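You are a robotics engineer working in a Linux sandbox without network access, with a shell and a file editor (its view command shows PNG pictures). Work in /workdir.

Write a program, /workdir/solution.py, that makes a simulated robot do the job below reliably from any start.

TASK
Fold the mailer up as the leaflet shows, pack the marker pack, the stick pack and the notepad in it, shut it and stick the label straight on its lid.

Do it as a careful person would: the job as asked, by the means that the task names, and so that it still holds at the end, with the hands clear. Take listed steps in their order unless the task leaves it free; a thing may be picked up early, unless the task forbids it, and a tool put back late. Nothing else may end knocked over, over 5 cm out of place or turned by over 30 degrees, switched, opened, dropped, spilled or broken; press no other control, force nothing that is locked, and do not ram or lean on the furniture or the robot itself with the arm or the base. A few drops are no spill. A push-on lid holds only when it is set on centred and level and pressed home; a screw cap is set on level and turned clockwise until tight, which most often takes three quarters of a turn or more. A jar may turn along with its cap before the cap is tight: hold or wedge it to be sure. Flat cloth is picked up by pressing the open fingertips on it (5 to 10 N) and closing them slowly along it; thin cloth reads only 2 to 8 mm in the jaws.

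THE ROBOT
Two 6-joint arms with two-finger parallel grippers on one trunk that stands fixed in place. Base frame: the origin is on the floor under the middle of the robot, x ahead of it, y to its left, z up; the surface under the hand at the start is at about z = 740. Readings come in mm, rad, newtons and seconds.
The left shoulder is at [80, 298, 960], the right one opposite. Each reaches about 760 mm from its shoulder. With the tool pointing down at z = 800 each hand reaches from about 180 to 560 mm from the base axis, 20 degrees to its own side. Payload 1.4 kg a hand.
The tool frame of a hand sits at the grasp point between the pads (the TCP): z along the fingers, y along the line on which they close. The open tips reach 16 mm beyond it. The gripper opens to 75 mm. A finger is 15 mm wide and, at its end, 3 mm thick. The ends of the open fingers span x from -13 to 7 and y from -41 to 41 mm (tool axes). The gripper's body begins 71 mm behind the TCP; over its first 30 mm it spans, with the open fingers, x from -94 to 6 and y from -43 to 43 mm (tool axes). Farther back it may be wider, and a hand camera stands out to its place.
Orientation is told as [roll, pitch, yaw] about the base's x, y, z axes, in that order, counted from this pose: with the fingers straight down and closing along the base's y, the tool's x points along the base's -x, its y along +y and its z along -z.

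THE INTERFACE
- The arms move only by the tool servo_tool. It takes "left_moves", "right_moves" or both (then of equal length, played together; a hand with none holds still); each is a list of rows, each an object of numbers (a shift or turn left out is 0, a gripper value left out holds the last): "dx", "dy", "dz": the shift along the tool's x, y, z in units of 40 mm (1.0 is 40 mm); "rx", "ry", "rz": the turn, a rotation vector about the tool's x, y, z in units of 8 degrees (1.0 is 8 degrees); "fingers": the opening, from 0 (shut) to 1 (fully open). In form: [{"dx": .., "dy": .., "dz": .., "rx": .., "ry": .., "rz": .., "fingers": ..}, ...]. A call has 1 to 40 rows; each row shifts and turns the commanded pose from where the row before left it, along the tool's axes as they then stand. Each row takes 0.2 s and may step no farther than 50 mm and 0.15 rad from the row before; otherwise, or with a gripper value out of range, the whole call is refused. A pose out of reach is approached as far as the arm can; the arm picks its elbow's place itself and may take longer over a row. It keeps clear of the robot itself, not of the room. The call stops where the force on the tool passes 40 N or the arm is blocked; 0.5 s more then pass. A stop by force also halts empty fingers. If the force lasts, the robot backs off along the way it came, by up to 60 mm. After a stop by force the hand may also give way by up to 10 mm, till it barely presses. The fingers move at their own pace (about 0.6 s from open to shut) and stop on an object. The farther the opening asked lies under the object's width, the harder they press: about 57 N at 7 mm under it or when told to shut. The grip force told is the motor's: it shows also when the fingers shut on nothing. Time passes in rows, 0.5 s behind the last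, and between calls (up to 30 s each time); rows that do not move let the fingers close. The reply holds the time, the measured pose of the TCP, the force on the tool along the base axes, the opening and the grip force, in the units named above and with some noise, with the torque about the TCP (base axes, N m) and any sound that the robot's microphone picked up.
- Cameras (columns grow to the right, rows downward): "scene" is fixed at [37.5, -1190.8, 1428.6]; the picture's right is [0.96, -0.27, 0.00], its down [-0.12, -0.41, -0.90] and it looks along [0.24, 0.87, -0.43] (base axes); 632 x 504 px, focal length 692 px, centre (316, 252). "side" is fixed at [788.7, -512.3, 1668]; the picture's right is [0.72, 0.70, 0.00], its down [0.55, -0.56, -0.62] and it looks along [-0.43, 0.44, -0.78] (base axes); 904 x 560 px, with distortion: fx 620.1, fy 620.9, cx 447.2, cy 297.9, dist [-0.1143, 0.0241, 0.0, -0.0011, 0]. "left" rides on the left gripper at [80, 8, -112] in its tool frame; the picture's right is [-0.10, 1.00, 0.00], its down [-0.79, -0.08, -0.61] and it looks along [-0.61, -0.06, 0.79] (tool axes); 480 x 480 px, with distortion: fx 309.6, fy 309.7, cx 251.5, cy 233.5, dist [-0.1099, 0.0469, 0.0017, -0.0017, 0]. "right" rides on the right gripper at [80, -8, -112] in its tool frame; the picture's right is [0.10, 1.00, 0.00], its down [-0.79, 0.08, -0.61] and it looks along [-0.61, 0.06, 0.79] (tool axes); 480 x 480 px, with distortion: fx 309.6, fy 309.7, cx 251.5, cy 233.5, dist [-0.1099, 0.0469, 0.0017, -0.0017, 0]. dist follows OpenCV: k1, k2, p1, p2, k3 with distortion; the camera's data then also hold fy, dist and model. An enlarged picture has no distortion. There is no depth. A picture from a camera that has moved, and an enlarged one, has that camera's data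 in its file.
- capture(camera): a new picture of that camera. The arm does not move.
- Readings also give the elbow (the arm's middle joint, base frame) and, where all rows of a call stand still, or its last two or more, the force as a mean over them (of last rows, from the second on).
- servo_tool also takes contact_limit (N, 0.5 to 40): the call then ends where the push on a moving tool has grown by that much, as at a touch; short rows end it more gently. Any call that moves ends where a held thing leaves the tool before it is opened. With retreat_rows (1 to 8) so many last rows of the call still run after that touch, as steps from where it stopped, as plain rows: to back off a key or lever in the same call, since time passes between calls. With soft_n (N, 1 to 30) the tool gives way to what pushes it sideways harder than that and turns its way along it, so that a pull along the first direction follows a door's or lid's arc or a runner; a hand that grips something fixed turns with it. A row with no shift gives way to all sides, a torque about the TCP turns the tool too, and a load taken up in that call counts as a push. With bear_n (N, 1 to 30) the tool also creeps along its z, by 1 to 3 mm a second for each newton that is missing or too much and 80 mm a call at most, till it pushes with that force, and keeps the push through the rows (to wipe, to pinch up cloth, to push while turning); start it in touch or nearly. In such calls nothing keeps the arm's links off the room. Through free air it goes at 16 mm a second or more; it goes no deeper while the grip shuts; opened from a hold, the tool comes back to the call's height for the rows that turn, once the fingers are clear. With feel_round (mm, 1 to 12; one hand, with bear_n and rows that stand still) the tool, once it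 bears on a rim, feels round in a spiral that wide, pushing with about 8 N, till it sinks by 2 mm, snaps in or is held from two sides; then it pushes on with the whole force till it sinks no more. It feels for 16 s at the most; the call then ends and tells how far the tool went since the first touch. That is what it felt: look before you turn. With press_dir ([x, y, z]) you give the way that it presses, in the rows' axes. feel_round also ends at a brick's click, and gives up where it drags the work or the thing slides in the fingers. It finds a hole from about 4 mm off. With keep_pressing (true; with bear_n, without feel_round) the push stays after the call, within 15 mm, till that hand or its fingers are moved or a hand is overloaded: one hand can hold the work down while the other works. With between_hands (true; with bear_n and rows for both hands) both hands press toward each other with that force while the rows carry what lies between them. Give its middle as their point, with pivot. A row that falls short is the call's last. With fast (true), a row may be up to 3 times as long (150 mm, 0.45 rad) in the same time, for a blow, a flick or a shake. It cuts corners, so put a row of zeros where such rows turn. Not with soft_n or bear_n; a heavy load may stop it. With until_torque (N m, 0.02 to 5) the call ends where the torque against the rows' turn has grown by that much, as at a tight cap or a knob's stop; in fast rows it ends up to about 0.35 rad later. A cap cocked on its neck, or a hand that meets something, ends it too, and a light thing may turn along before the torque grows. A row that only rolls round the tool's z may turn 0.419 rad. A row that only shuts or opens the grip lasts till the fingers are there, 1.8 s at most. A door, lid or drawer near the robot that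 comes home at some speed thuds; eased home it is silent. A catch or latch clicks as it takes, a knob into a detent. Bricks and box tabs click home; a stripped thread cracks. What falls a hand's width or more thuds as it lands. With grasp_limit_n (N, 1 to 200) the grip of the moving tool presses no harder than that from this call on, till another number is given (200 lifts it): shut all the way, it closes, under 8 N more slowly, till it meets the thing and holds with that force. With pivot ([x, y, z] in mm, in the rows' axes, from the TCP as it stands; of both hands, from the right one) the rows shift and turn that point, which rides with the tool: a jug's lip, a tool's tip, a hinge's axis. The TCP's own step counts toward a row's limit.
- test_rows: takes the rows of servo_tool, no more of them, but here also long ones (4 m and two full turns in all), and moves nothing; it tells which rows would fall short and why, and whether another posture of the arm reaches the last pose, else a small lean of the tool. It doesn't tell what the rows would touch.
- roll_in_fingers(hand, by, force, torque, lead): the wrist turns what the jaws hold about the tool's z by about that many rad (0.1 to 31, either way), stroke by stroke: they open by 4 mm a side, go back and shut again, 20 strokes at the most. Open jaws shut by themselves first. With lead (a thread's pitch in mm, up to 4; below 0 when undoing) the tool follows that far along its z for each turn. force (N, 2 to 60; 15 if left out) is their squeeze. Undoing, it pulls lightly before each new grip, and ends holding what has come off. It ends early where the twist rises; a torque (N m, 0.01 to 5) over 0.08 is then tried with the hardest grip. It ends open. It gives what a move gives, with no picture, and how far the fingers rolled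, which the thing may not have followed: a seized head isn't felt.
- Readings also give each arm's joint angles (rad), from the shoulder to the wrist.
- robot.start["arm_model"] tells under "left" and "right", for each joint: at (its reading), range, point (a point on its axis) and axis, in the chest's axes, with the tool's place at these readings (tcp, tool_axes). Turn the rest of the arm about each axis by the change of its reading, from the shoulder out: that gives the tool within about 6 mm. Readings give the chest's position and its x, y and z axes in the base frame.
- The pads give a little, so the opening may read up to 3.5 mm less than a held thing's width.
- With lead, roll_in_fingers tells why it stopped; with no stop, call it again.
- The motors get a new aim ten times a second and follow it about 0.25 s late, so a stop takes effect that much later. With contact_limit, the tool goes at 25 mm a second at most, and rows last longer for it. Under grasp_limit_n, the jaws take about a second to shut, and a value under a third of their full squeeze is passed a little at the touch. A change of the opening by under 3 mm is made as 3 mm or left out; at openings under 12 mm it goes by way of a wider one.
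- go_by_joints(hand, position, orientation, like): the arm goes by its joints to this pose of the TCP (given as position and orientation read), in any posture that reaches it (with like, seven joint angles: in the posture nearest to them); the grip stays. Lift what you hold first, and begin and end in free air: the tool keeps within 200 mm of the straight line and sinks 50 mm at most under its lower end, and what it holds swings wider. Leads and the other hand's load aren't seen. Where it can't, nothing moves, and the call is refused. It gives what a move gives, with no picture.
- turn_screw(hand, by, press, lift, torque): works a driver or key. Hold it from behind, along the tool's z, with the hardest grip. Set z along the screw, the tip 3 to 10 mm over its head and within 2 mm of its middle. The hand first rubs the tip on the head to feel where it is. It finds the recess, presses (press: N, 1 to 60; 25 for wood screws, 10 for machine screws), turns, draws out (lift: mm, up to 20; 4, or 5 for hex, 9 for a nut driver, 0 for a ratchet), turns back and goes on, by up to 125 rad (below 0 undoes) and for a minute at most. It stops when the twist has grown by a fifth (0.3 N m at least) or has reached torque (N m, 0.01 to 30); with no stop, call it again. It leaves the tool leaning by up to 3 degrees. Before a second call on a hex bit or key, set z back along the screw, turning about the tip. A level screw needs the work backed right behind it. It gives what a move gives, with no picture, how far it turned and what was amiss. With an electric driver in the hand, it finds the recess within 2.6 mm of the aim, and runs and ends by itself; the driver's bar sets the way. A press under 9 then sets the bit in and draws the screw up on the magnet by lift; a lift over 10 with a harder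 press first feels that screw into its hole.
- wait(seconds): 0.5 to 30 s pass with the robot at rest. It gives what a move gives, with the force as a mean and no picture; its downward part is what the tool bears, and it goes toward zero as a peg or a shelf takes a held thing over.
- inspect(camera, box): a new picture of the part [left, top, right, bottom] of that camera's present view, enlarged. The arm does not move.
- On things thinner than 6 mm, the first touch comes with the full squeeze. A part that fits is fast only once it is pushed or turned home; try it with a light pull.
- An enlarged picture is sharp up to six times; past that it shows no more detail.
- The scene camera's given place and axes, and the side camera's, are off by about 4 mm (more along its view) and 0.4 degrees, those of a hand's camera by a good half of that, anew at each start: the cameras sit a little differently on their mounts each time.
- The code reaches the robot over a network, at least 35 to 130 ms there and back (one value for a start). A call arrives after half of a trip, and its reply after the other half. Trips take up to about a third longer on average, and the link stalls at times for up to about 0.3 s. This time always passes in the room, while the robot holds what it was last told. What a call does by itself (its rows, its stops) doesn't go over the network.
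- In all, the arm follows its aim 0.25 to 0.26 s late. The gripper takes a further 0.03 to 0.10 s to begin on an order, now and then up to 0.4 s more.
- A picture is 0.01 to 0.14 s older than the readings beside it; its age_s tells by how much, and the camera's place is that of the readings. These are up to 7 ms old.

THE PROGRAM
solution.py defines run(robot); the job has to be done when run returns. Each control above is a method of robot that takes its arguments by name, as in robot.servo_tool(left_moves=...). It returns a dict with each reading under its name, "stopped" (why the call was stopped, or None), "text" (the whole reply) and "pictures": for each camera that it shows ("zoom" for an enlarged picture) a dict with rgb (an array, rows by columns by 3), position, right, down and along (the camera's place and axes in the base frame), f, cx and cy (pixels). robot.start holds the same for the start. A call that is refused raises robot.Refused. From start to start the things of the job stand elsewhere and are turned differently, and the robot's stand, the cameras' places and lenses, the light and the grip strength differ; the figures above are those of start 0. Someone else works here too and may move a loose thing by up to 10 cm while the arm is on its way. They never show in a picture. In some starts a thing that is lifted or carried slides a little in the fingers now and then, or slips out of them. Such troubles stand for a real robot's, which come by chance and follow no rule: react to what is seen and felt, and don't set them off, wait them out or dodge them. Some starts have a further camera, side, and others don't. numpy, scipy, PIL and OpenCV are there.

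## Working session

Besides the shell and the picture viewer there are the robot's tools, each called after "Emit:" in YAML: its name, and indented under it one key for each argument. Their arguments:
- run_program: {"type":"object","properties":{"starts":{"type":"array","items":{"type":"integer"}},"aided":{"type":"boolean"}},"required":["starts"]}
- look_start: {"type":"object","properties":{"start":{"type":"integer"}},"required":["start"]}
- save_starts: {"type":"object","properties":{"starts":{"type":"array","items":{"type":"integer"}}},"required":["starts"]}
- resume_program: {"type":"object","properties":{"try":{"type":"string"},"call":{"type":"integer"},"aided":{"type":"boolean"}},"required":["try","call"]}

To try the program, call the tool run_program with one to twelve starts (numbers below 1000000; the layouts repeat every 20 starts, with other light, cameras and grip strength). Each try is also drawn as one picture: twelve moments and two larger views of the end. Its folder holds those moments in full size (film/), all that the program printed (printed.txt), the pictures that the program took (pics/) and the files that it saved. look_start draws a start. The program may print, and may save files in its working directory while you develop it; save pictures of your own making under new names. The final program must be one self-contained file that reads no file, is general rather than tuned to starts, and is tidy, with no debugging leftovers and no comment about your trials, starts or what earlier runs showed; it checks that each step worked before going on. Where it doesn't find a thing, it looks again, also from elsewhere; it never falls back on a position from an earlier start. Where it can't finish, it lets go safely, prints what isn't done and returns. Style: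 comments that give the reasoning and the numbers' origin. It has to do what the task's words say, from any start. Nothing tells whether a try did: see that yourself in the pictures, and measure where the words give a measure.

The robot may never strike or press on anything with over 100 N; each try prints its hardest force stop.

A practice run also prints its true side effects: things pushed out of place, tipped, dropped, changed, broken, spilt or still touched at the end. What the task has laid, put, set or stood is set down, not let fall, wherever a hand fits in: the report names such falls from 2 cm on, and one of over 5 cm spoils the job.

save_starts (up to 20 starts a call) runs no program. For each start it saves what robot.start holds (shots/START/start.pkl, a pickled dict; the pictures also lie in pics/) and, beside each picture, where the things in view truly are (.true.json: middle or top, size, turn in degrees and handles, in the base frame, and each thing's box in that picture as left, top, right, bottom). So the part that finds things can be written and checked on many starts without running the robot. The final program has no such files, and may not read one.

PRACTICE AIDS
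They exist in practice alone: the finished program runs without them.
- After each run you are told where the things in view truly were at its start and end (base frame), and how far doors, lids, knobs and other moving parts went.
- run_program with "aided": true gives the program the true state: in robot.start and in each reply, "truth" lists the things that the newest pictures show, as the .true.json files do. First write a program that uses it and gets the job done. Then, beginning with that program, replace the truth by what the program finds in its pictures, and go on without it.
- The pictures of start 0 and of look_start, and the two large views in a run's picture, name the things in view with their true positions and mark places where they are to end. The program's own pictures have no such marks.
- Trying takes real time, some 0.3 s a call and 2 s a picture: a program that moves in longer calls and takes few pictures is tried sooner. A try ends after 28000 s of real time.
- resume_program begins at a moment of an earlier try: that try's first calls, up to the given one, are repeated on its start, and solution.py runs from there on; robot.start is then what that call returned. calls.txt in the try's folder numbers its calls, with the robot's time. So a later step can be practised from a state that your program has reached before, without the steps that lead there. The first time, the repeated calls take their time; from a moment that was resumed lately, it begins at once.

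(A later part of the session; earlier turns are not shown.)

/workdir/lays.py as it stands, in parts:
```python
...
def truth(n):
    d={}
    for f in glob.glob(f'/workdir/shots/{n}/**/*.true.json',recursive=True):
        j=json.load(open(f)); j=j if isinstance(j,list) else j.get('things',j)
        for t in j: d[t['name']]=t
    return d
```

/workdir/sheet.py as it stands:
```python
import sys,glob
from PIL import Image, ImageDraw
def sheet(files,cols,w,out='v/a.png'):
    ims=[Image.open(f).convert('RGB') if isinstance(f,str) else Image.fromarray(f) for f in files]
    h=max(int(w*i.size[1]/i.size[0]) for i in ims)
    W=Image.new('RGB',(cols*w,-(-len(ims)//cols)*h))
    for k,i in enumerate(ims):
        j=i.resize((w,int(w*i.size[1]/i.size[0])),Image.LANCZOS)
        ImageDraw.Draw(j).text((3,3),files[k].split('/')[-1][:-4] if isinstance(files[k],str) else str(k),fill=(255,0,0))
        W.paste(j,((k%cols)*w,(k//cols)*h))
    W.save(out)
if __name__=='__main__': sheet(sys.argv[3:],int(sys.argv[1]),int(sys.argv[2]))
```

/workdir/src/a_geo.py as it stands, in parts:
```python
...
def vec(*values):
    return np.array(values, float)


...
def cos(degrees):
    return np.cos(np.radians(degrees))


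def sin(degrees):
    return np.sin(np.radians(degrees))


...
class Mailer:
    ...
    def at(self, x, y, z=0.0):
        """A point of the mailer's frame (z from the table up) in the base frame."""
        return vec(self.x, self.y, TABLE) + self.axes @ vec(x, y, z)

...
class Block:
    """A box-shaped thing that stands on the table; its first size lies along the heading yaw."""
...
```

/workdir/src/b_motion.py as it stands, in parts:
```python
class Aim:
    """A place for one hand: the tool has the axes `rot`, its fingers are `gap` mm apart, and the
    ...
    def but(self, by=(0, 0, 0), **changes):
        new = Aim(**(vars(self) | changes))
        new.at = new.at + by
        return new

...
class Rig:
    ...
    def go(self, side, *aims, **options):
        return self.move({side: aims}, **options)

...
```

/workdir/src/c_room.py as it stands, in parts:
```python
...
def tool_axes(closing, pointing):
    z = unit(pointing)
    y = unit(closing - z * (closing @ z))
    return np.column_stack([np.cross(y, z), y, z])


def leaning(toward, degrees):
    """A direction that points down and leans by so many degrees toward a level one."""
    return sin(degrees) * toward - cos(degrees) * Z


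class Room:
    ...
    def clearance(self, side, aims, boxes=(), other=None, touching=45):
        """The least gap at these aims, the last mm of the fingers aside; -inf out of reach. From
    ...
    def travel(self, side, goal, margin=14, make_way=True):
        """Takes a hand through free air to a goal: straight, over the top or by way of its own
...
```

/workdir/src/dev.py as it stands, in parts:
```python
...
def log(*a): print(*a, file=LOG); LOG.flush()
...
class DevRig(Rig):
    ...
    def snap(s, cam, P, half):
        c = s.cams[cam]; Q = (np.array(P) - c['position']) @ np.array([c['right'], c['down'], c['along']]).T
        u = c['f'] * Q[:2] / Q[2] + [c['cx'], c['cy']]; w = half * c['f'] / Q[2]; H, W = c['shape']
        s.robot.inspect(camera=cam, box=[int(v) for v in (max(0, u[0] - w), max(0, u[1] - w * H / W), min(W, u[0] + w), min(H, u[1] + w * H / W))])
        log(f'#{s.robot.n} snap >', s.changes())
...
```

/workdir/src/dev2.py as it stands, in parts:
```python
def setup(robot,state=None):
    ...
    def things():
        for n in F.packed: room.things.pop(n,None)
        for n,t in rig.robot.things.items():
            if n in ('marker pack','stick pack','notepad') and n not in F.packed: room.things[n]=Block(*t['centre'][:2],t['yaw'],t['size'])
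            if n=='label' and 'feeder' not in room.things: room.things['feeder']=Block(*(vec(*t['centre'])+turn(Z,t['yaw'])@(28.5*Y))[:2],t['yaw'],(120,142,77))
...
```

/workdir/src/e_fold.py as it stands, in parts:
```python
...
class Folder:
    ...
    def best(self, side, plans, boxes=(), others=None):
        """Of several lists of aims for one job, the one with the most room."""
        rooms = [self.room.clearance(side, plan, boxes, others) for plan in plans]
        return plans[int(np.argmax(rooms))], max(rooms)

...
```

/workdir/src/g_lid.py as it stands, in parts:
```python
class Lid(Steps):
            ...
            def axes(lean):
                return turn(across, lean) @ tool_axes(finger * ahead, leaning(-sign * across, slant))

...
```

```bash
cd /workdir && cat src/f_steps.py src/g_lid.py
```

```text
class Steps(Folder):
    def withdraw(self, side, gap=30, by=45):
        """Takes the push off and opens the jaws, so that they take nothing along, and draws them out."""
        aim = self.rig.arms[side].aim.but(push=0 * Z)
        self.holding.pop(side, None)
        self.rig.go(side, aim, aim.but(gap=gap), grasp_limit_n=200)
        self.rig.go(side, aim.but(-by * aim.rot[:, 2], gap=gap), step=20)

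    def pinch(self, side, aim, gap, force=30, by=45):
        self.room.travel(side, aim.but(-by * aim.rot[:, 2], gap=gap))
        self.rig.go(side, aim.but(gap=gap), step=20)
        self.rig.go(side, aim, grasp_limit_n=force)
        self.holding[side] = aim

    def front_wall(self):
        rig = self.rig
        crease, fold = Crease(self.box, 'front', -5), Crease(self.box, 'front', -80)
        self.hold('right', [(25, 25)], self.peel_path(crease, 64, 14, -1, gap=36) + self.fold_path(fold, 64, 12, 150, -1, 45),
                  force=30, sideways=8 * crease.out)
        self.peel('left', self.peel_path(crease, 64, 14, -1, gap=36), crease, 10)
        crease = Crease(self.look(), 'front', -80)
        path = self.fold_path(crease, 64, self.box.folds['front'], 130, -1, 45)
        held = self.holding['right']
        self.room.travel('left', path[0].but(8 * Z))
        rig.move({'left': path, 'right': [held, held.but(push=held.push + 5 * crease.out)]}, step=15)
        for angle, force in ((138, 8), (145, 15), (150, 22)):
            rig.go('left', path[-1].but(at=crease.at(angle, 54) + 2 * Z, push=force * leaning(-crease.out, 25)), step=10)
        rig.wait(SETTING)
        rig.move({'left': [aim.but(push=0 * Z) for aim in path[:-7:-1]] + [path[-6].but(50 * Z, push=0 * Z)],
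                  'right': held}, step=20)
        self.let_go('right')

    def front_ear(self, sign):
        rig, side, name = self.rig, HAND[sign], named('front ear', sign)
        crease = Crease(self.box, name, -108)
        path = [aim for aim in self.twist_path(crease, 40, range(0, 161, 10), 0, sign) if rig.arms[side].postures([aim])]
        self.hold(OTHER[side], [(-60 * sign, 30), (-140 * sign, 0)], path, force=18)
        self.pinch(side, path[0].but(at=crease.at(self.box.folds[name], 40) + 16 * path[0].rot[:, 2]), 70, 25)
        rig.go(side, *path, step=20)
        rig.wait(SETTING)
        rig.go(side, *path[:-9:-1], step=20)
        self.withdraw(side)
        self.let_go(OTHER[side])

    def back_ear(self, sign):
        rig, side, name = self.rig, HAND[sign], named('back ear', sign)
        crease = Crease(self.box, name, 90)
        finger = -sign
        plan = self.peel_path(crease, 60, 6, finger) + self.fold_path(crease, 60, 12, 155, finger, pitch=22)
        self.hold(OTHER[side], [(-50 * sign, 45), (-140 * sign, 30)], plan)
        self.peel(side, self.peel_path(crease, 60, 6, finger), crease)
        crease = Crease(self.look(), name, 90)
        path = self.fold_path(crease, 60, self.box.folds[name], 155, finger, pitch=22)
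        rig.go(side, *path, step=15)
        rig.wait(SETTING)
        rig.go(side, *[aim.but(push=0 * Z) for aim in path[:-7:-1]], path[-6].but(40 * Z, push=0 * Z), step=20)
        self.let_go(OTHER[side])

    def side_flap(self, sign):
        rig, side = self.rig, HAND[sign]
        crease = Crease(self.box, named('top', sign), 0)
        path = self.peel_path(crease, 70, 9, -sign, 50)
        wedge = lambda: self.lift_path(Crease(self.box, named('outer', sign), 0), -sign)
        self.hold(OTHER[side], [(-30 * sign, 0)], path + wedge())
        self.peel(side, path, crease, 4, 6)
        self.look()
        path = wedge()
        self.room.travel(side, path[0].but(15 * Z))
        floor = rig.touch(side, path[0].but(3 * Z))
        rig.go(side, *[aim.but((floor.at[2] - TABLE) * Z) for aim in path], step=14)
        rig.wait(SETTING)
        rig.go(side, path[-1].but(60 * sign * self.box.axes[:, 0] + 50 * Z, push=0 * Z), step=20)
        self.let_go(OTHER[side])

    def back_wall(self):
        rig, before, heading = self.rig, None, self.box.axes
        for sign, end in ((1, 32), (-1, 60), (1, 88)):
            side, start = HAND[sign], self.look().folds['back']
            path = self.raise_path(sign, start, end, (end - start + 10) if end < 40 else 37 if end > 80 else min(37, end - start + 4))
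            path = [aim.but(rot=heading @ self.box.axes.T @ aim.rot) for aim in path]
            self.pinch(side, path[0], 36)
            if before:
                self.withdraw(before, 36)
            rig.go(side, *path[1:], step=12, degrees=5)
            self.holding[side], before = path[-1], side
        self.holding[side] = self.bear(side, path[-1], 20, 3)

    def roll(self, sign):
        rig, side, path = self.rig, HAND[sign], self.roll_path(sign)
        self.room.travel(side, path[0].but(15 * Z))
        rig.go(side, *path[:7], step=15, grasp_limit_n=200)
        rig.go(side, *path[7:10], step=10, degrees=5)
        rig.go(side, *path[10:], step=8)
        aim = path[-1].seen_from(0).but(gap=-10, lever=-87 * path[-1].rot[:, 2])
        rig.go(side, aim, grasp_limit_n=40)
        rig.wait(1)
        return self.seat(sign, aim)

    def seat(self, sign, aim):
        """The jaws keep the tabs over their slots, but so lightly that the inner wall can glide
        down when the gripper's body presses on the roll. Rocking helps it over the friction."""
        rig, side, (across, ahead, _) = self.rig, HAND[sign], self.box.axes.T
        clicks = rig.clicks + 2
        for force, grip in ((30, 10), (34, 10), (34, 20), (34, 6)):
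            rig.go(side, aim, grasp_limit_n=grip)
            rig.wait(1)
            pressed = self.bear(side, aim, force)
            if rig.clicks < clicks:
                rig.go(side, *[pressed.but(-8 * way * sign * across, rot=turn(ahead, -4 * way * sign) @ aim.rot)
                               for way in (1, -1, 1, 0)], step=8, degrees=3)
            if rig.clicks >= clicks:
                break
        rig.go(side, pressed.but(gap=17), grasp_limit_n=200)
        pressed = self.bear(side, pressed.but(gap=17), 35, 3)
        rig.go(side, aim.but(gap=17), aim.but(gap=36), aim.but(70 * Z, gap=36))
        return rig.clicks >= clicks


class Lid(Steps):
    def grips(self, thing, pitches=(0, 20, -20, 35, -35)):
        """Aims that take a pack across its width, the fingertips 12 mm below its top."""
        return [Aim(thing.at(0, 0, thing.size[2] - 12), thing.axes @ turn(Z, yaw) @ turn(Y, pitch) @ DOWN, thing.size[1] + 26)
                for pitch in pitches for yaw in (0, 180)]

    def carry(self, side, name, plans):
        """Moves a pack by the plan (grip, place) with the most room."""
        rig, room, arm = self.rig, self.room, self.rig.arms[side]
        thing = room.things.pop(name)
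        above = lambda aim: aim.but(75 * Z)
        (grip, place, *_), _ = self.best(side, [[grip, place, above(grip), above(place)] for grip, place in plans], [self.box])
        room.things[name] = thing
        room.travel(side, grip.but(40 * Z))
        del room.things[name]
        rig.go(side, grip, step=15)
        rig.go(side, grip.but(gap=-10), grasp_limit_n=12)
        rig.wait(1)
        width = thing.size[1]
        lattice = [thing.at(x, y, thing.size[2] / 2) for x in np.linspace(-1, 1, 7) * (thing.size[0] / 2 - 8) for y in (10 - width / 2, width / 2 - 10)]
        arm.chain.load = np.c_[(lattice - grip.tcp) @ grip.rot, np.full(14, 12)]
        held = lambda aim: aim.but(gap=-10)
        rig.go(side, held(grip.but(40 * Z)), step=15, carrying=True)
        room.travel(side, held(above(place)))
        rig.go(side, held(place.but(10 * Z)), held(place), step=15, carrying=True)
        arm.chain.load = np.zeros((0, 4))
        rig.go(side, place.but(gap=width + 7), grasp_limit_n=200)
        rig.go(side, place.but(-80 * place.rot[:, 2], gap=width + 7), step=20)

    def pack(self, name, y, z, lean):
        box, thing = self.box, self.room.things[name]
        plans = []
        for grip, yaw in itertools.product(self.grips(thing), (0, 180)):
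            rot = box.axes @ turn(X, lean) @ turn(Z, yaw) @ thing.axes.T @ grip.rot
            plans.append((grip, Aim(box.at(0, y, z + thing.size[2] - 12 + abs(sin(lean)) * thing.size[1] / 2), rot, thing.size[1] + 7)))
        self.carry('left', name, plans)

    def clamp(self, worker, plans, box):
        """The idle hand reaches in over its own side, pinches the front wall and presses the tray
        on the table, so that it leaves the most room for one of the other hand's plans."""
        side, (across, ahead, _) = OTHER[worker], self.box.axes.T
        holds = [[Aim(self.box.at(SIGN[side] * x, -64.5, 47), tool_axes(finger * ahead, leaning(-SIGN[side] * across, pitch)), 26)]
                 for x, pitch in ((62, 35), (46, 48), (28, 60)) for finger in (1, -1)]
        aim = self.pair(worker, plans, box, holds, [self.box.but({'lid': lid}).without('front') for lid in (0, 12)])
        self.pinch(side, aim, 26, 40)
        self.holding[side] = self.bear(side, aim, 12, 3)

    def pair(self, worker, plans, box, holds, boxes):
        found = []
        for plan in plans:
            own = self.room.clearance(worker, plan, [box])
            if own > -np.inf:
                hold, room = self.best(OTHER[worker], holds, boxes, self.rig.arms[worker].room(plan))
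                found.append((min(own, room) + 0.1 * min(own, 30), hold[0].but(gap=-10)))
        return max(found, key=lambda pair: pair[0])[1]

    def beside_holder(self, side, plans, box):
        return self.best(side, plans, [box], self.rig.arms[OTHER[side]].room([self.holding[OTHER[side]]]))[0]

    def wing_twist(self, sign, pitch=50):
        crease, start = Crease(self.box, named('wing', sign), 207), self.box.folds[named('wing', sign)]
        return self.twist_path(crease, 38, np.linspace(start, 105, 9), pitch, sign)

    def wing_squeeze(self, sign, gap=15, pitch=55):
        """From the side, the near finger ploughs a half-folded wing on past square. By then the far
        finger lies behind the lid, so that shutting the jaws folds the wing on."""
        crease = Crease(self.box, named('wing', sign), 198)
        rot = tool_axes(sign * crease.up, leaning(-crease.out, pitch))

        def aim(out, up, rise, opening, push=0.0):
            return Aim(crease.origin + out * crease.out + up * crease.up + rise * Z, rot, opening, sign, -push * crease.out)

        return [aim(62, 28, 0, 50), aim(36, 30, 0, 50), aim(22, 40, 0, 56, 2), aim(6, 44, 6, 58, 2), aim(-12, 42, 14, 58, 2),
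                aim(-26, 36, 14, 48, 2), aim(-28, gap - CARD / 2, 14, gap, 2)]

    def wing(self, sign):
        rig, side, name = self.rig, HAND[sign], named('wing', sign)
        self.clamp(side, [self.wing_twist(sign) + self.wing_squeeze(sign)[:-1]], self.box.without(name))
        self.look()
        path = self.wing_twist(sign)
        self.pinch(side, path[0], 36, 30)
        rig.go(side, *path[1:], step=20)
        rig.wait(4)
        rig.go(side, *path[-2:-5:-1], step=20)
        self.withdraw(side)
        self.look()
        path = self.wing_squeeze(sign)
        self.room.travel(side, path[0])
        for aim in path[1:]:
            rig.go(side, aim, step=12)
        rig.wait(SETTING)
        rig.go(side, *[aim.but(push=0 * Z) for aim in path[-2:-5:-1]], path[-4].but(-70 * path[0].rot[:, 2], push=0 * Z), step=20)
        self.withdraw(OTHER[side], 26)

    def flap_paths(self, sign):
        """The jaws take the tuck flap and turn it level, which is as far as the wrist goes; then
        they fold it on by pushing the lid back, and draw the lid upright again. Folded to 120
        degrees the flap keeps the spring that holds the lid shut."""
        inward, plans = -sign * self.box.axes[:, 0], []
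        for (slant, x), finger in itertools.product(((15, 0), (15, 35), (28, 0), (28, 25), (40, 15), (40, 40)), (1, -1)):
            def aim(lid, angle, tilt=None, gap=-10):
                box = self.box.but({'lid': lid, 'flap': angle})
                crease = Crease(box, 'flap', x * sign)
                tilt = angle if tilt is None else tilt
                rot = tool_axes(finger * crease.radial(tilt + 90), sin(slant) * inward - cos(slant) * crease.radial(tilt))
                return Aim(crease.at(angle, 30), rot, gap, box=box.without('flap'))
            lid, flap = self.box.folds['lid'], self.box.folds['flap']
            first = aim(lid, flap, max(flap, 22))
            plans.append([first.but(-45 * first.rot[:, 2], gap=46), first, aim(0, 40), aim(-5, 66), aim(-12, 92),
                          *[aim(lean, 84 - lean) for lean in (-24, -36, -20, -4, 14, 2)]])
        return plans

    def flap(self, side):
        rig, box = self.rig, self.box
        self.clamp(side, self.flap_paths(SIGN[side]), box)
        self.look()
        path = self.beside_holder(side, self.flap_paths(SIGN[side]), box)
        self.pinch(side, path[1], 46, 40)
        rig.go(side, *path[2:7], step=12, degrees=5)
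        rig.wait(2)
        rig.go(side, *path[7:10], step=12)
        rig.wait(4)
        rig.go(side, path[10], step=12)
        self.withdraw(side, 46, 45)

    def shut_paths(self, sign, gap=46):
        """The jaws straddle the ridge between lid and flap: the far fingertip pushes the lid down
        while the near one keeps the flap turned in past the 103 degrees at which it clears the
        front wall. Once the flap is in, the near finger swings out and the far one goes on alone."""
        (across, ahead, _), plans = self.box.axes.T, []
        for (slant, x), finger in itertools.product(((0, 0), (15, 10), (30, 20), (42, 20)), (1, -1)):
            def axes(lean):
                return turn(across, lean) @ tool_axes(finger * ahead, leaning(-sign * across, slant))

            def aim(lid, lean, flap=112):
                crease = Crease(self.box.but({'lid': lid}), 'flap', x * sign)
                near = crease.at(flap, (gap * cos(lid - lean) - CARD) / sin(flap)) + CARD / 2 * crease.radial(flap - 90)
                return Aim(near, axes(lean), gap, -finger, -2.5 * sin(lid) * Z).seen_from(finger)

            ridge = Crease(self.box, 'flap', x * sign).origin
            path = [Aim(ridge + 11 * ahead + rise * Z, axes(lean), gap, finger) for rise, lean in ((45, 16), (15, 12), (-3, 8))]
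            path += [aim(*state) for state in ((17, 5), (31, 9), (45, 20), (58, 33), (66, 40), (72, 38))]
            path += [Aim(self.box.at(x * sign, y, z), axes(lean), opening, finger, -5 * Z - 1.5 * ahead)
                     for y, z, lean, opening in ((-22, 87, 18, gap), (-26, 78, 8, 64), (-28, 68, 5, 68))]
            plans.append(path)
        return plans

    def shut(self, side):
        rig = self.rig
        path = self.beside_holder(side, [plan[:4] for plan in self.shut_paths(SIGN[side])], self.box.without('flap', 'lid'))
        path = next(plan for plan in self.shut_paths(SIGN[side]) if np.allclose(plan[0].rot, path[0].rot))
        self.room.travel(side, path[0])
        for aim in path[1:4]:
            rig.go(side, aim, step=12)
        self.withdraw(OTHER[side], 26, 70)
        for aim in path[4:-1]:
            rig.go(side, aim, step=12)
        rig.go(side, path[-1], step=8)
        aim = self.bear(side, path[-1], 15, 4)
        rig.wait(SETTING)
        rig.go(side, path[-1].but(10 * Z, push=0 * Z), path[-1].but(90 * Z, push=0 * Z), step=15)
```

```bash
cd /workdir && cat src/dev.py src/dev2.py exp.py mkx.sh last.sh off.py lays.py rect.py; cat calib0.py
```

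```text
import pickle, os, sys, time
np.set_printoptions(precision=1, suppress=True, linewidth=200)
LOG = open('log.txt', 'w')
def log(*a): print(*a, file=LOG); LOG.flush()
def I(v): return '(' + ','.join(str(int(round(x))) for x in v) + ')'
TRUE = {'front wall': 'front', 'back wall': 'back', 'lid': 'lid', 'tuck flap': 'flap'}
for w, m in (('left', '-'), ('right', '+')):
    TRUE.update({f'{w} front ear': 'front ear' + m, f'{w} back ear': 'back ear' + m, f'{w} outer wall': 'outer' + m,
                 f'{w} wall top': 'top' + m, f'{w} inner wall': 'inner' + m, f'{w} lid wing': 'wing' + m})
class Spy:
    """wraps the robot: counts calls, follows the truth, logs"""
    def __init__(s, robot, n=0, box=None):
        s.robot = robot; s.n = n; s.start = robot.start; s.box = box or Mailer(0, 0, 0); s.Refused = robot.Refused; s.last = None; s.tilt = 0; s.things = {}
        s.note(robot.start)
    def note(s, r):
        for t in r.get('truth') or []:
            n = t['name']; s.things[n] = t
            if n == 'mailer': s.box.x, s.box.y, s.box.yaw, s.tilt = *t['centre'][:2], t['yaw'], t['tilt']
            elif 'now' in t: s.box.folds[TRUE.get(n[7:], n[7:])] = t['now']
    def state(s):
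        b = s.box
        return f"[{b.x:.0f},{b.y:.0f},{b.yaw:.0f}{' t%d' % s.tilt if s.tilt else ''}] " + ' '.join(f"{k.replace(' ear', 'E')}={v:.0f}" for k, v in b.folds.items() if abs(v) > 1)
    def __getattr__(s, name):
        def call(**kw):
            r = getattr(s.robot, name)(**kw); s.n += 1; s.note(r); return r
        return call
class DevRig(Rig):
    verbose = True; prev = {}
    def changes(s):
        b = s.robot.box; now = {'at': (round(b.x), round(b.y), round(b.yaw), s.robot.tilt), **{k: round(v) for k, v in b.folds.items()}}
        out = ' '.join(f"{k.replace(' ear', 'E')}={v}".replace(', ', ',') for k, v in now.items() if s.prev.get(k, 0) != v); s.prev = now
        return out
    def move(s, paths, *a_, tag='', **kw):
        miss = 0
        for side, path in paths.items():
            for a in ([path] if isinstance(path, Aim) else path): miss = max(miss, s.arms[side].joints_for(a)[1])
        fingers = {side: ([path] if isinstance(path, Aim) else path)[-1].finger for side, path in paths.items()}
        goal = {side: ([path] if isinstance(path, Aim) else path)[-1] for side, path in paths.items()}
        ok = super().move(paths, *a_, **kw); b = s.robot.box; r = s.reply
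        if s.verbose or not ok or miss > 1 or 'leant' in r['text']:
            sp = {k: a.chain.spheres(a.q + a.offset, a.gap) for k, a in s.arms.items()}; g = sphere_gap(sp['left'], sp['right'])
            txt = ' '.join(f"{side[0]}{I(b.local(s.arms[side].here(fingers[side]).at))} e{I((s.arms[side].here(fingers[side]).at - goal[side].at) @ b.axes)} F{I(s.arms[side].force @ b.axes)} o{s.arms[side].gap:.0f}" for side in paths)
            snd = s.words()
            log(f"#{s.robot.n} {tag}", txt, f'HANDS{g:.0f}' if g < 12 else '', f'IK{miss:.0f}' if miss > 1 else '', snd, '>', s.changes())
        return ok
    def take(s, r):
        if r.get('stopped'): log('STOP:', str(r['stopped'])[:150])
        return super().take(r)
    def touch(s, side, aim, **kw):
        v, s.verbose = s.verbose, False; out = super().touch(side, aim, **kw); s.verbose = v
        if v: log(f'#{s.robot.n} touch', side, None if out is None else round(out.at[2] - TABLE, 1))
        return out
    def words(s): return ' | '.join(l[:110] for l in s.reply['text'].split('\n') if not l.startswith(('left_', 'right_', 'chest', 'clock', 'left joints', 'right joints', 'stops so far')))
    def snap(s, cam, P, half):
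        c = s.cams[cam]; Q = (np.array(P) - c['position']) @ np.array([c['right'], c['down'], c['along']]).T
        u = c['f'] * Q[:2] / Q[2] + [c['cx'], c['cy']]; w = half * c['f'] / Q[2]; H, W = c['shape']
        s.robot.inspect(camera=cam, box=[int(v) for v in (max(0, u[0] - w), max(0, u[1] - w * H / W), min(W, u[0] + w), min(H, u[1] + w * H / W))])
        log(f'#{s.robot.n} snap >', s.changes())
    def save(s, name, **extra):
        pickle.dump(dict(n=s.robot.n, box=vars(s.robot.box), cams=s.cams, extra=extra, arms={k: {**vars(a), 'chain': vars(a.chain), 'aim': {**vars(a.aim), 'box': None}} for k, a in s.arms.items()}), open(f'state_{name}.pkl', 'wb'))
        log(f'=== saved {name} at call {s.robot.n}:', s.robot.state())
def make(cls, d):
    if cls is Aim: d = {'lever': np.zeros(3), **{k: v for k, v in d.items() if k != 'back'}, 'box': None}
    o = cls.__new__(cls); vars(o).update(d); return o
def dev_rig(robot, state=None):
    if state is None:
        rig = DevRig(Spy(robot)); rig.cams = {k: {**{a: b for a, b in c.items() if a != 'rgb'}, 'shape': c['rgb'].shape[:2]} for k, c in robot.start['pictures'].items()}
        return rig
    d = pickle.load(open('/workdir/runs/' + state + '.pkl', 'rb')); rig = DevRig.__new__(DevRig)
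    rig.robot = Spy(robot, d['n'], make(Mailer, d['box'])); rig.cams = d['cams']; rig.reply = robot.start; rig.clicks = 0; rig.extra = d['extra']
    rig.arms = {k: make(Arm, {**a, 'chain': make(Chain, {'load': np.zeros((0, 4)), **a['chain']}), 'aim': make(Aim, a['aim'])}) for k, a in d['arms'].items()}
    return rig
def setup(robot,state=None):
    rig=dev_rig(robot,state); room=Room(rig); room.box=rig.robot.box.but({}); F=Lid(rig,room)
    if state:
        F.holding.update({k:make(Aim,v) for k,v in rig.extra['holding'].items()})
        rig.robot.things={**rig.extra.get('things',{}),**rig.robot.things}
    F.packed=set()
    def things():
        for n in F.packed: room.things.pop(n,None)
        for n,t in rig.robot.things.items():
            if n in ('marker pack','stick pack','notepad') and n not in F.packed: room.things[n]=Block(*t['centre'][:2],t['yaw'],t['size'])
            if n=='label' and 'feeder' not in room.things: room.things['feeder']=Block(*(vec(*t['centre'])+turn(Z,t['yaw'])@(28.5*Y))[:2],t['yaw'],(120,142,77))
    things()
    def look(pic=False,P=(0,0,40),half=260,cam='side'):
        if pic: rig.snap(cam,rig.robot.box.at(*P),half)
        room.box=rig.robot.box.but({}); things(); return room.box
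    def both():
        for cam in ('side','scene'): rig.snap(cam,rig.robot.box.at(0,0,40),260)
        return look()
    F.look=both
    best=F.best
    def best_(side,plans,*a,**k):
        r=best(side,plans,*a,**k); len(plans[0])>1 and log('best',[i for i,p in enumerate(plans) if p is r[0]],'room %.0f'%r[1]); return r
    F.best=best_
    hold=F.hold
    def logged(*a,**k): hold(*a,**k); log('held room',round(F.held_room))
    F.hold=logged
    def save(n): rig.save(n,holding={k:{**vars(v),'box':None} for k,v in F.holding.items()},things=rig.robot.things)
    return rig,room,F,look,save
def tab(rig,side,tag):
    T=rig.robot.box; m='-' if side=='left' else '+'
    f=T.folds; a=np.cumsum([f['outer'+m],f['top'+m],f['inner'+m]]); h=rig.arms[side].here()
    log(f'#{rig.robot.n}',tag,'%.1f %.1f %.1f'%(f['outer'+m],f['top'+m],f['inner'+m]),'tab x %.2f z %.2f'%(103.4+cos(a)@[65.2,7,66.7],1.5+sin(a)@[65.2,7,66.7]),T.local(h.at),'lean %.1f'%np.degrees(h.rot[2,1]),'F',I(rig.arms[side].force@T.axes),'o%.1f'%rig.arms[side].gap,'g%.0f'%rig.reply[side+'_grasp_force'],rig.words()[:40])
    return rig.clicks
def run(robot):
    rig,room,F,look,save=setup(robot,'073_start19/state_l'); T=rig.robot.box; L,R='left','right'
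    for n in ('marker pack','stick pack','notepad'): F.packed.add(n)
    look()
    F.shut(R); F.look(); rig.wait(20); F.look(); save('m')
#!/bin/bash
cd /workdir; ./mk.sh src/a_geo.py src/b_motion.py src/c_room.py src/e_fold.py src/f_steps.py src/g_lid.py src/dev.py src/dev2.py ${1:-exp.py}
#!/bin/bash
# newest run: log + sheet of the pictures taken in the resumed part (N newest)
cd /workdir; d=$(ls -d runs/* | tail -1); cut -c1-220 $d/log.txt | tail -${4:-70}; python3 sheet.py ${1:-3} ${2:-500} $(ls $d/pics/*.png | grep -v -E "/000_" | tail -${3:-6}) 2>/dev/null
import pickle,sys,os,types
for f in ('a_geo','b_motion','c_room','e_fold','f_steps','g_lid'): exec(open(f'/workdir/src/{f}.py').read())
exec(open('/workdir/src/dev.py').read().replace("open('log.txt', 'w')","sys.stdout"))
START=pickle.load(open('/workdir/shots/19/start.pkl','rb'))
rig=Rig(types.SimpleNamespace(start=START)); room=Room(rig); F=Lid(rig,room)
import json,glob
def truth(n):
    d={}
    for f in glob.glob(f'/workdir/shots/{n}/**/*.true.json',recursive=True):
        j=json.load(open(f)); j=j if isinstance(j,list) else j.get('things',j)
        for t in j: d[t['name']]=t
    return d
import json, numpy as np, cv2
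def load(p):
    d=json.load(open(p+'.json')); d['rgb']=cv2.imread(p+'.png')[:,:,::-1].copy()
    for k in ['position','right','down','along']: d[k]=np.array(d[k],float)
    return d
def proj(c,P):
    Q=(P-c['position'])@np.array([c['right'],c['down'],c['along']]).T
    x=Q[...,0]/Q[...,2]; y=Q[...,1]/Q[...,2]
    if 'dist' in c:
        k1,k2,p1,p2,k3=c['dist']; r2=x*x+y*y; g=1+k1*r2+k2*r2*r2+k3*r2**3
        x,y=x*g+2*p1*x*y+p2*(r2+2*x*x), y*g+p1*(r2+2*y*y)+2*p2*x*y
    return np.stack([c['f']*x+c['cx'],c.get('fy',c['f'])*y+c['cy']],-1)
def rectify(c,cen,yaw,xr,yr,s,z=743):
    xs=np.arange(xr[0],xr[1],1/s); ys=np.arange(yr[1],yr[0],-1/s)
    X,Y=np.meshgrid(xs,ys); a=np.radians(yaw)
    P=np.stack([cen[0]+X*np.cos(a)-Y*np.sin(a),cen[1]+X*np.sin(a)+Y*np.cos(a),np.full_like(X,z)],-1)
    uv=proj(c,P).astype(np.float32)
    return cv2.remap(c['rgb'],uv[...,0],uv[...,1],cv2.INTER_CUBIC)
import pickle,sys,numpy as np,cv2
from scipy.optimize import least_squares
from scipy import ndimage
exec(open('src/x_base.py').read())
from rect import proj
half=[(11,-128.8),(100.5,-128.8),(100.5,-126.8),(135,-124.5),(160.5,-111.5),(160.5,-71),(157,-67.2),None,(161,-65.6),(169.3,-65.6),(169.3,-62),(239.3,-59.5),(239.3,-46),None,(239.3,-21),(239.3,21),None,(239.3,46),(239.3,59.5),(169.3,62),(169.3,65.6),(161,65.6),None,(157,67.2),(160.5,71),(160.5,111.5),(135,124.5),(104,126.6),None,(102.6,134.8),(116,143.2),(129.3,158.2),(139.3,171.5),(148.3,185.5),(148.3,228),(92.5,247.5),(92.5,253.8),None,(87.7,256),(87.7,293),(85,303),(78,310.5),(68,313.2),(0,313.2),None,
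 (95.6,21.2),(95.6,47.8),(100,47.8),(100,21.2),None,(100,-21.2),(100,-47.8),(95.6,-47.8),(95.6,-21.2)]
P=[];N=[]
for a,b in zip(half,half[1:]):
    if a is None or b is None: continue
    a=np.array(a);b=np.array(b);L=np.linalg.norm(b-a)
    if L<5: continue
    n=int(L//4)+1
    for t in (np.arange(n)+.5)/n:
        q=a+(b-a)*t; d=(b-a)/L
        for s in (1,-1): P.append([s*q[0],q[1],3]);N.append([s*d[1],-d[0],0])
P=np.array(P);N=np.array(N)
def camT(c,x):
    c=dict(c);Rr=Rot.from_rotvec(x[3:]/200).as_matrix()
    c['position']=np.array(c['position'])+x[:3]
    for k in('right','down','along'): c[k]=Rr@np.array(c[k])
    return c
def fit(c,Pw,Nw):
    im=c['rgb'].astype(np.float32); f=im[...,0]-im[...,2]
    yel=(f>50)&(im[...,1]-im[...,2]>35); grn=(im[...,1]-im[...,0]>12)&~yel
    Dy=ndimage.distance_transform_edt(grn); Dg=ndimage.distance_transform_edt(yel)
    def res(x):
        uv=proj(camT(c,x),Pw); h,w=f.shape
        ok=(uv[:,0]>0)&(uv[:,0]<w-1)&(uv[:,1]>0)&(uv[:,1]<h-1)
        return np.r_[ndimage.map_coordinates(Dg-Dy,uv[:,::-1].T,order=1,mode='nearest')*ok,x*0.05]
    x=np.zeros(6)
    for sc in (10,3): x=least_squares(res,x,loss='cauchy',f_scale=sc,diff_step=None,x_scale=1.,jac=lambda x:np.array([(res(x+e*.5)-res(x-e*.5)) for e in np.eye(6)]).T).x
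    for rng in (6,3,2):
        cc=camT(c,x);uv=proj(cc,Pw);n=proj(cc,Pw+Nw*.5)-uv; t=proj(cc,Pw+np.cross(Nw,Z)*.5)-uv
        t/=np.linalg.norm(t,axis=1)[:,None]; m=np.c_[t[:,1],-t[:,0]]; n=m*np.sign((m*n).sum(1))[:,None]
        s=np.arange(-rng-2,rng+2.01,.25); S=uv[:,None]+n[:,None]*s[None,:,None]
        pr=ndimage.map_coordinates(f,[S[...,1],S[...,0]],order=1,cval=np.nan)
        g=pr[:,:-8]-pr[:,8:]; g=np.nan_to_num(g); k=g[:,4:-4].argmax(1)+4; off=s[k+4]
        gr=ndimage.map_coordinates(grn.astype(float),(uv+n*(off+3)[:,None])[:,::-1].T,order=1)
        ok=(g.max(1)>40)&(gr>.3)
        tg=uv+n*off[:,None]
        r2=lambda x:((proj(camT(c,x),Pw[ok])-tg[ok])*n[ok]).sum(1)
        o=least_squares(r2,x,loss='cauchy',f_scale=.5);x=o.x
    J=o.jac; sd=np.sqrt(np.diag(np.linalg.inv(J.T@J)))*.5
    return x,ok.sum(),np.median(abs(o.fun)),sd
if __name__=='__main__':
    st,log=pickle.load(open(sys.argv[1],'rb'))
    m=[t for t in st['truth'] if t['name']=='mailer'][0]
    Rm=rot(Z,m['yaw']); Pw=P@Rm.T+[m['centre'][0],m['centre'][1],740]; Nw=N@Rm.T
    out=[]
    for h,r in log:
        c=r['pictures'][h]; x,n,e,sd=fit(c,Pw,Nw)
        if h in('left','right'):
            p,R=read_pose(r,h); Rr=Rot.from_rotvec(x[3:]/200).as_matrix()
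            dp=np.array(c['position'])+x[:3]+Rr@(p-c['position'])-p
            print(h,p,'dTCP',dp,'drot',np.degrees(x[3:]/200),'tool',np.degrees(R.T@x[3:]/200),n,round(e,2),sd.max().round(1),np.array(r[h+'_joint angles']))
            out.append((h,r[h+'_joint angles'],p,R,dp,x[3:]/200,sd.max()))
        else: print(h,x[:3],np.degrees(x[3:]/200),n,e)
    pickle.dump((st['arm_model'],out),open('cal.pkl','wb'))
```

```bash
cd /workdir && ls shots/19 shots/19/pics runs/074_start19 runs/074_start19/film | head -70; python3 - <<'E'
from lays import truth
import json
t=truth(19)
for k in ('label','mailer','marker pack'): print(json.dumps(t[k]))
print(list(t))
E
python3 sheet.py 2 800 $(ls shots/19/pics/*.png) 2>/dev/null
```

```text
runs/074_start19:
calls.txt
film
film.png
log.txt
pics
printed.txt
solution.py
state_m.pkl

runs/074_start19/film:
00_638s.png
01_638s.png
02_676s.png
03_676s.png
04_676s.png
05_676s.png
06_726s.png
07_726s.png
08_726s.png
09_726s.png
10_726s.png
11_726s.png

shots/19:
pics
start.pkl

shots/19/pics:
000_left.json
000_left.png
000_left.true.json
000_right.json
000_right.png
000_right.true.json
000_scene.json
000_scene.png
000_scene.true.json
000_side.json
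000_side.png
000_side.true.json
{"name": "label", "centre": [503.0, -336.0, 815.0], "size": [60.0, 85.0, 0.0], "yaw": -74.0, "tilt": 0, "foot_top_z": [814.0, 816.0]}
{"name": "mailer", "centre": [441.0, 41.0, 741.0], "size": [206.0, 128.0, 3.0], "yaw": -94.0, "tilt": 0, "foot_top_z": [740.0, 743.0], "box": [-3, 212, 71, 270]}
{"name": "marker pack", "centre": [404.0, 420.0, 750.0], "size": [140.0, 40.0, 20.0], "yaw": 45.0, "tilt": 0, "foot_top_z": [740.0, 760.0], "box": [161, 181, 251, 254]}
['mailer', 'marker pack', 'mailer inside', 'stick pack', 'notepad', 'label', 'mailer right front ear', 'mailer front wall', 'mailer right outer wall', 'mailer right wall top', 'mailer right inner wall', 'mailer left front ear', 'mailer right back ear', 'mailer back wall', 'mailer left outer wall', 'mailer left wall top']
```

View /workdir/v/a.png

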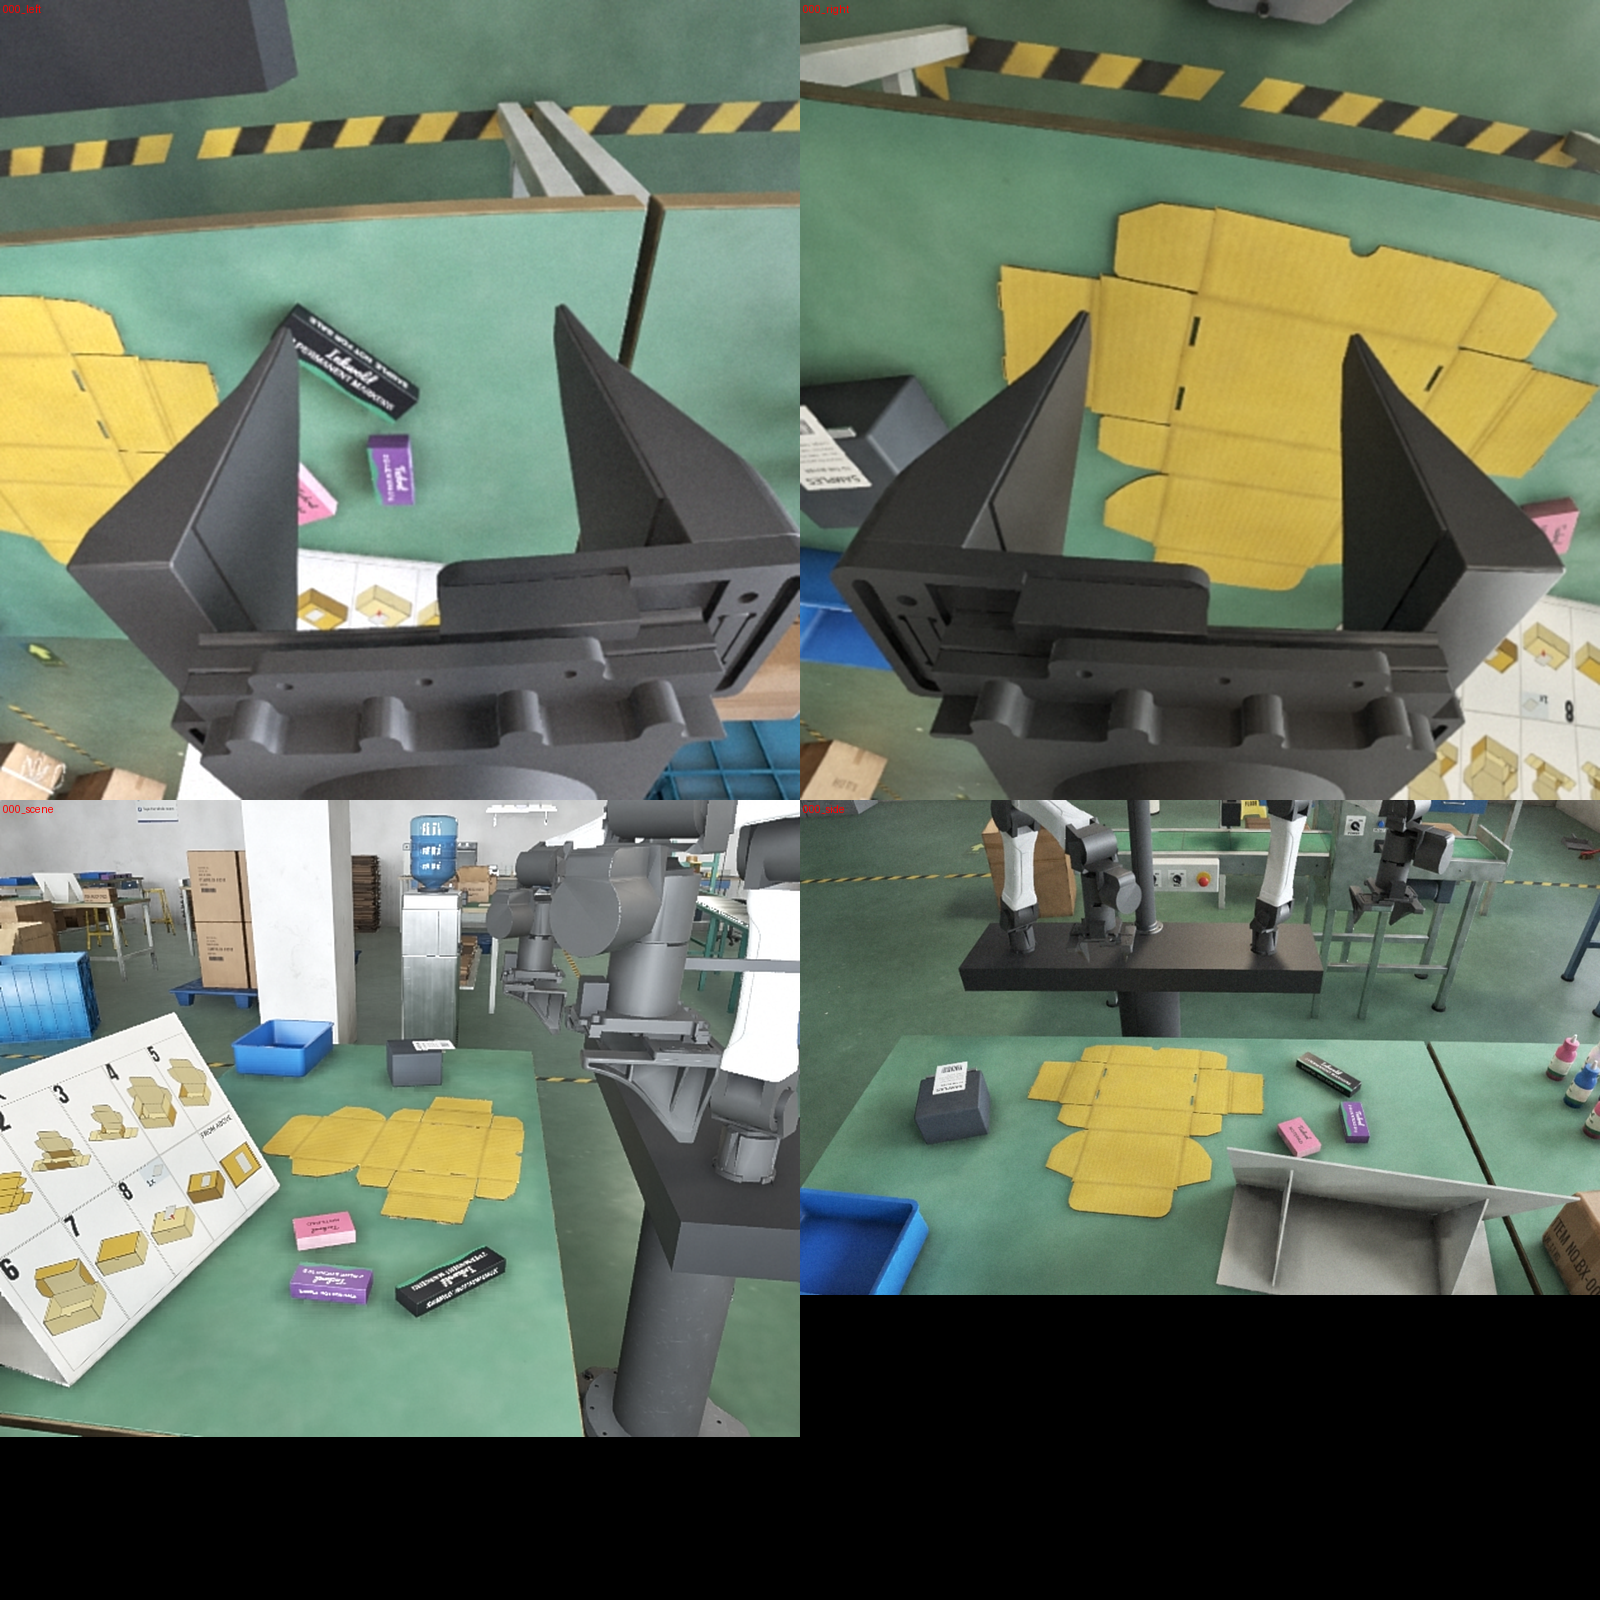

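```bash
cd /workdir && cat > exp.py <<'E'
def run(robot):
    rig,room,F,look,save=setup(robot,'074_start19/state_m'); T=rig.robot.box; L,R='left','right'
    for n in ('marker pack','stick pack','notepad'): F.packed.add(n)
    look()
    t=rig.robot.things['label']; lab=Block(*t['centre'][:2],t['yaw'],(60,85,75))
    def grip(alpha,pitch,finger,y=-27,gap=22):
        way=lab.axes@vec(-sin(alpha),cos(alpha),0)
        rot=tool_axes(finger*Z,leaning(way,pitch))
        return Aim(lab.at(0,y,75),rot,gap)
    feeder=room.things.pop('feeder')
    room.things['feeder']=Block(*lab.at(0,40.5)[:2],lab.yaw,(120,118,75))
    for a in (-20,0,20):
      for p in (60,70,80):
        log(a,p,[round(room.clearance(R,[grip(a,p,f),grip(a,p,f).but(-50*grip(a,p,f).rot[:,2])],[room.box]),0) for f in (1,-1)])
    for c in ('side','scene'): rig.snap(c,lab.at(0,0,60),110)
    g,_=F.best(R,[[grip(0,70,f),grip(0,70,f).but(-50*lab.axes[:,1])] for f in (1,-1)],[room.box])
    room.travel(R,g[1]); rig.robot.capture(camera=R)
    rig.go(R,g[0],step=12); rig.robot.capture(camera=R)
    for c in ('side','scene'): rig.snap(c,lab.at(0,0,60),110)
    log(rig.robot.things['label'])
    save('n')
E
./mkx.sh
```

```text
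built
```

Emit:
resume_program:
  try: "074_start19"
  call: 384
  aided: true

```text
start 19: the program ran to its end; ended at 736 s after 8 calls; force stops 0; side effects: none; picture: runs/075_start19/film.png
truly, at the start (base frame, mm): mailer middle [441.0, 41.0, 741.0], turned -94.0 degrees; marker pack middle [404.0, 420.0, 750.0], turned 45.0 degrees; mailer inside top [445.0, 41.0, 743.0], turned -94.0 degrees; stick pack middle [544.0, 448.0, 750.0], turned 0.0 degrees; notepad middle [583.0, 337.0, 749.0], turned 23.0 degrees; label middle [503.0, -336.0, 815.0], turned -74.0 degrees; mailer right front ear middle [337.0, -81.0, 741.0], turned to -0.0 degrees (shut 90.0, open 0.0); mailer front wall middle [345.0, 48.0, 741.0], turned to 0.0 degrees (shut 90.0, open 0.0); mailer right outer wall middle [432.0, -95.0, 741.0], turned to 0.0 degrees (shut 90.0, open 0.0); mailer right wall top middle [429.0, -131.0, 741.0], turned to 0.0 degrees (shut 90.0, open 0.0); mailer right inner wall middle [427.0, -166.0, 741.0], turned to 0.0 degrees (shut 90.0, open 0.0); mailer left front ear middle [355.0, 176.0, 741.0], turned to -0.0 degrees (shut 90.0, open 0.0); mailer right back ear middle [527.0, -94.0, 741.0], turned to 0.0 degrees (shut 90.0, open 0.0); mailer back wall middle [538.0, 34.0, 741.0], turned to -0.0 degrees (shut 90.0, open 0.0); mailer left outer wall middle [451.0, 177.0, 741.0], turned to 0.0 degrees (shut 90.0, open 0.0); mailer left wall top middle [453.0, 212.0, 741.0], turned to 0.0 degrees (shut 90.0, open 0.0)
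truly, at the end (base frame, mm): mailer middle [393.0, 40.0, 741.0], turned -82.0 degrees; label middle [503.0, -336.0, 815.0], turned -74.0 degrees; mailer left wall top middle [379.0, 139.0, 807.0], turned to 86.5 degrees (shut 90.0, open 0.0); label feeder middle [542.0, -325.0, 777.0], turned -74.0 degrees; mailer left lid wing middle [381.0, 131.0, 780.0], turned to 89.1 degrees (shut 90.0, open 0.0); mailer left outer wall middle [379.0, 142.0, 774.0], turned to 89.6 degrees (shut 90.0, open 0.0); mailer tuck flap middle [332.0, 31.0, 773.0], turned to 88.5 degrees (shut 90.0, open 0.0); mailer lid middle [393.0, 40.0, 804.0], turned to 91.1 degrees (shut 90.0, open 0.0); mailer back wall middle [456.0, 48.0, 774.0], turned to 91.0 degrees (shut 90.0, open 0.0); mailer right lid wing middle [406.0, -50.0, 780.0], turned to 93.0 degrees (shut 90.0, open 0.0); mailer right wall top middle [407.0, -60.0, 806.0], turned to 90.6 degrees (shut 90.0, open 0.0); mailer right inner wall middle [406.0, -56.0, 774.0], turned to 88.8 degrees (shut 90.0, open 0.0); mailer right outer wall middle [407.0, -63.0, 774.0], turned to 89.6 degrees (shut 90.0, open 0.0); parts tub middle [870.0, -410.0, 775.0], turned -3.0 degrees
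truly, parts that move: mailer right front ear turns from 90 (shut) to 0 (open) degrees: -0 at the start, -0 to -0 on the way, -0 at the end; mailer front wall turns from 90 (shut) to 0 (open) degrees: 0 at the start, 0 to 91.1 on the way, 89.3 at the end; mailer right outer wall turns from 90 (shut) to 0 (open) degrees: 0 at the start, 0 to 89.6 on the way, 89.6 at the end; mailer right wall top turns from 90 (shut) to 0 (open) degrees: 0 at the start, 0 to 91 on the way, 90.6 at the end; mailer right inner wall turns from 90 (shut) to 0 (open) degrees: 0 at the start, 0 to 88.8 on the way, 88.8 at the end; mailer left front ear turns from 90 (shut) to 0 (open) degrees: -0 at the start, -0 to -0 on the way, -0 at the end; mailer right back ear turns from 90 (shut) to 0 (open) degrees: 0 at the start, 0 to 0 on the way, 0 at the end; mailer back wall turns from 90 (shut) to 0 (open) degrees: -0 at the start, -0 to 91 on the way, 91 at the end
```

```bash
cd /workdir && ./last.sh 3 520 6
```

```text
-20 60 [np.float64(47.0), np.float64(32.0)]
-20 70 [-inf, -inf]
-20 80 [-inf, -inf]
0 60 [np.float64(47.0), np.float64(47.0)]
0 70 [np.float64(48.0), -inf]
0 80 [-inf, -inf]
20 60 [np.float64(32.0), -inf]
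20 70 [np.float64(32.0), -inf]
20 80 [np.float64(31.0), -inf]
#385 snap > at=(393,40,-82,0) front=89 back=91 lid=91 flap=88 frontE+=90 backE+=90 outer+=90 top+=91 inner+=89 wing+=93 frontE-=90 backE-=90 outer-=90 top-=86 inner-=93 wing-=89
#386 snap > 
best [0] room 48
#387  r(398,-20,74) e(0,0,-1) F(0,0,3) o23    > 
#389  r(392,29,73) e(0,-1,-2) F(0,-1,1) o23    > 
#391 snap > 
#392 snap > 
{'name': 'label', 'centre': [503.0, -336.0, 815.0], 'size': [60.0, 85.0, 0.0], 'yaw': -74.0, 'tilt': 0, 'foot_top_z': [814.0, 816.0]}
=== saved n at call 392: [393,40,-82] front=89 back=91 lid=91 flap=88 frontE+=90 backE+=90 outer+=90 top+=91 inner+=89 wing+=93 frontE-=90 backE-=90 outer-=90 top-=86 inner-=93 wing-=89
```

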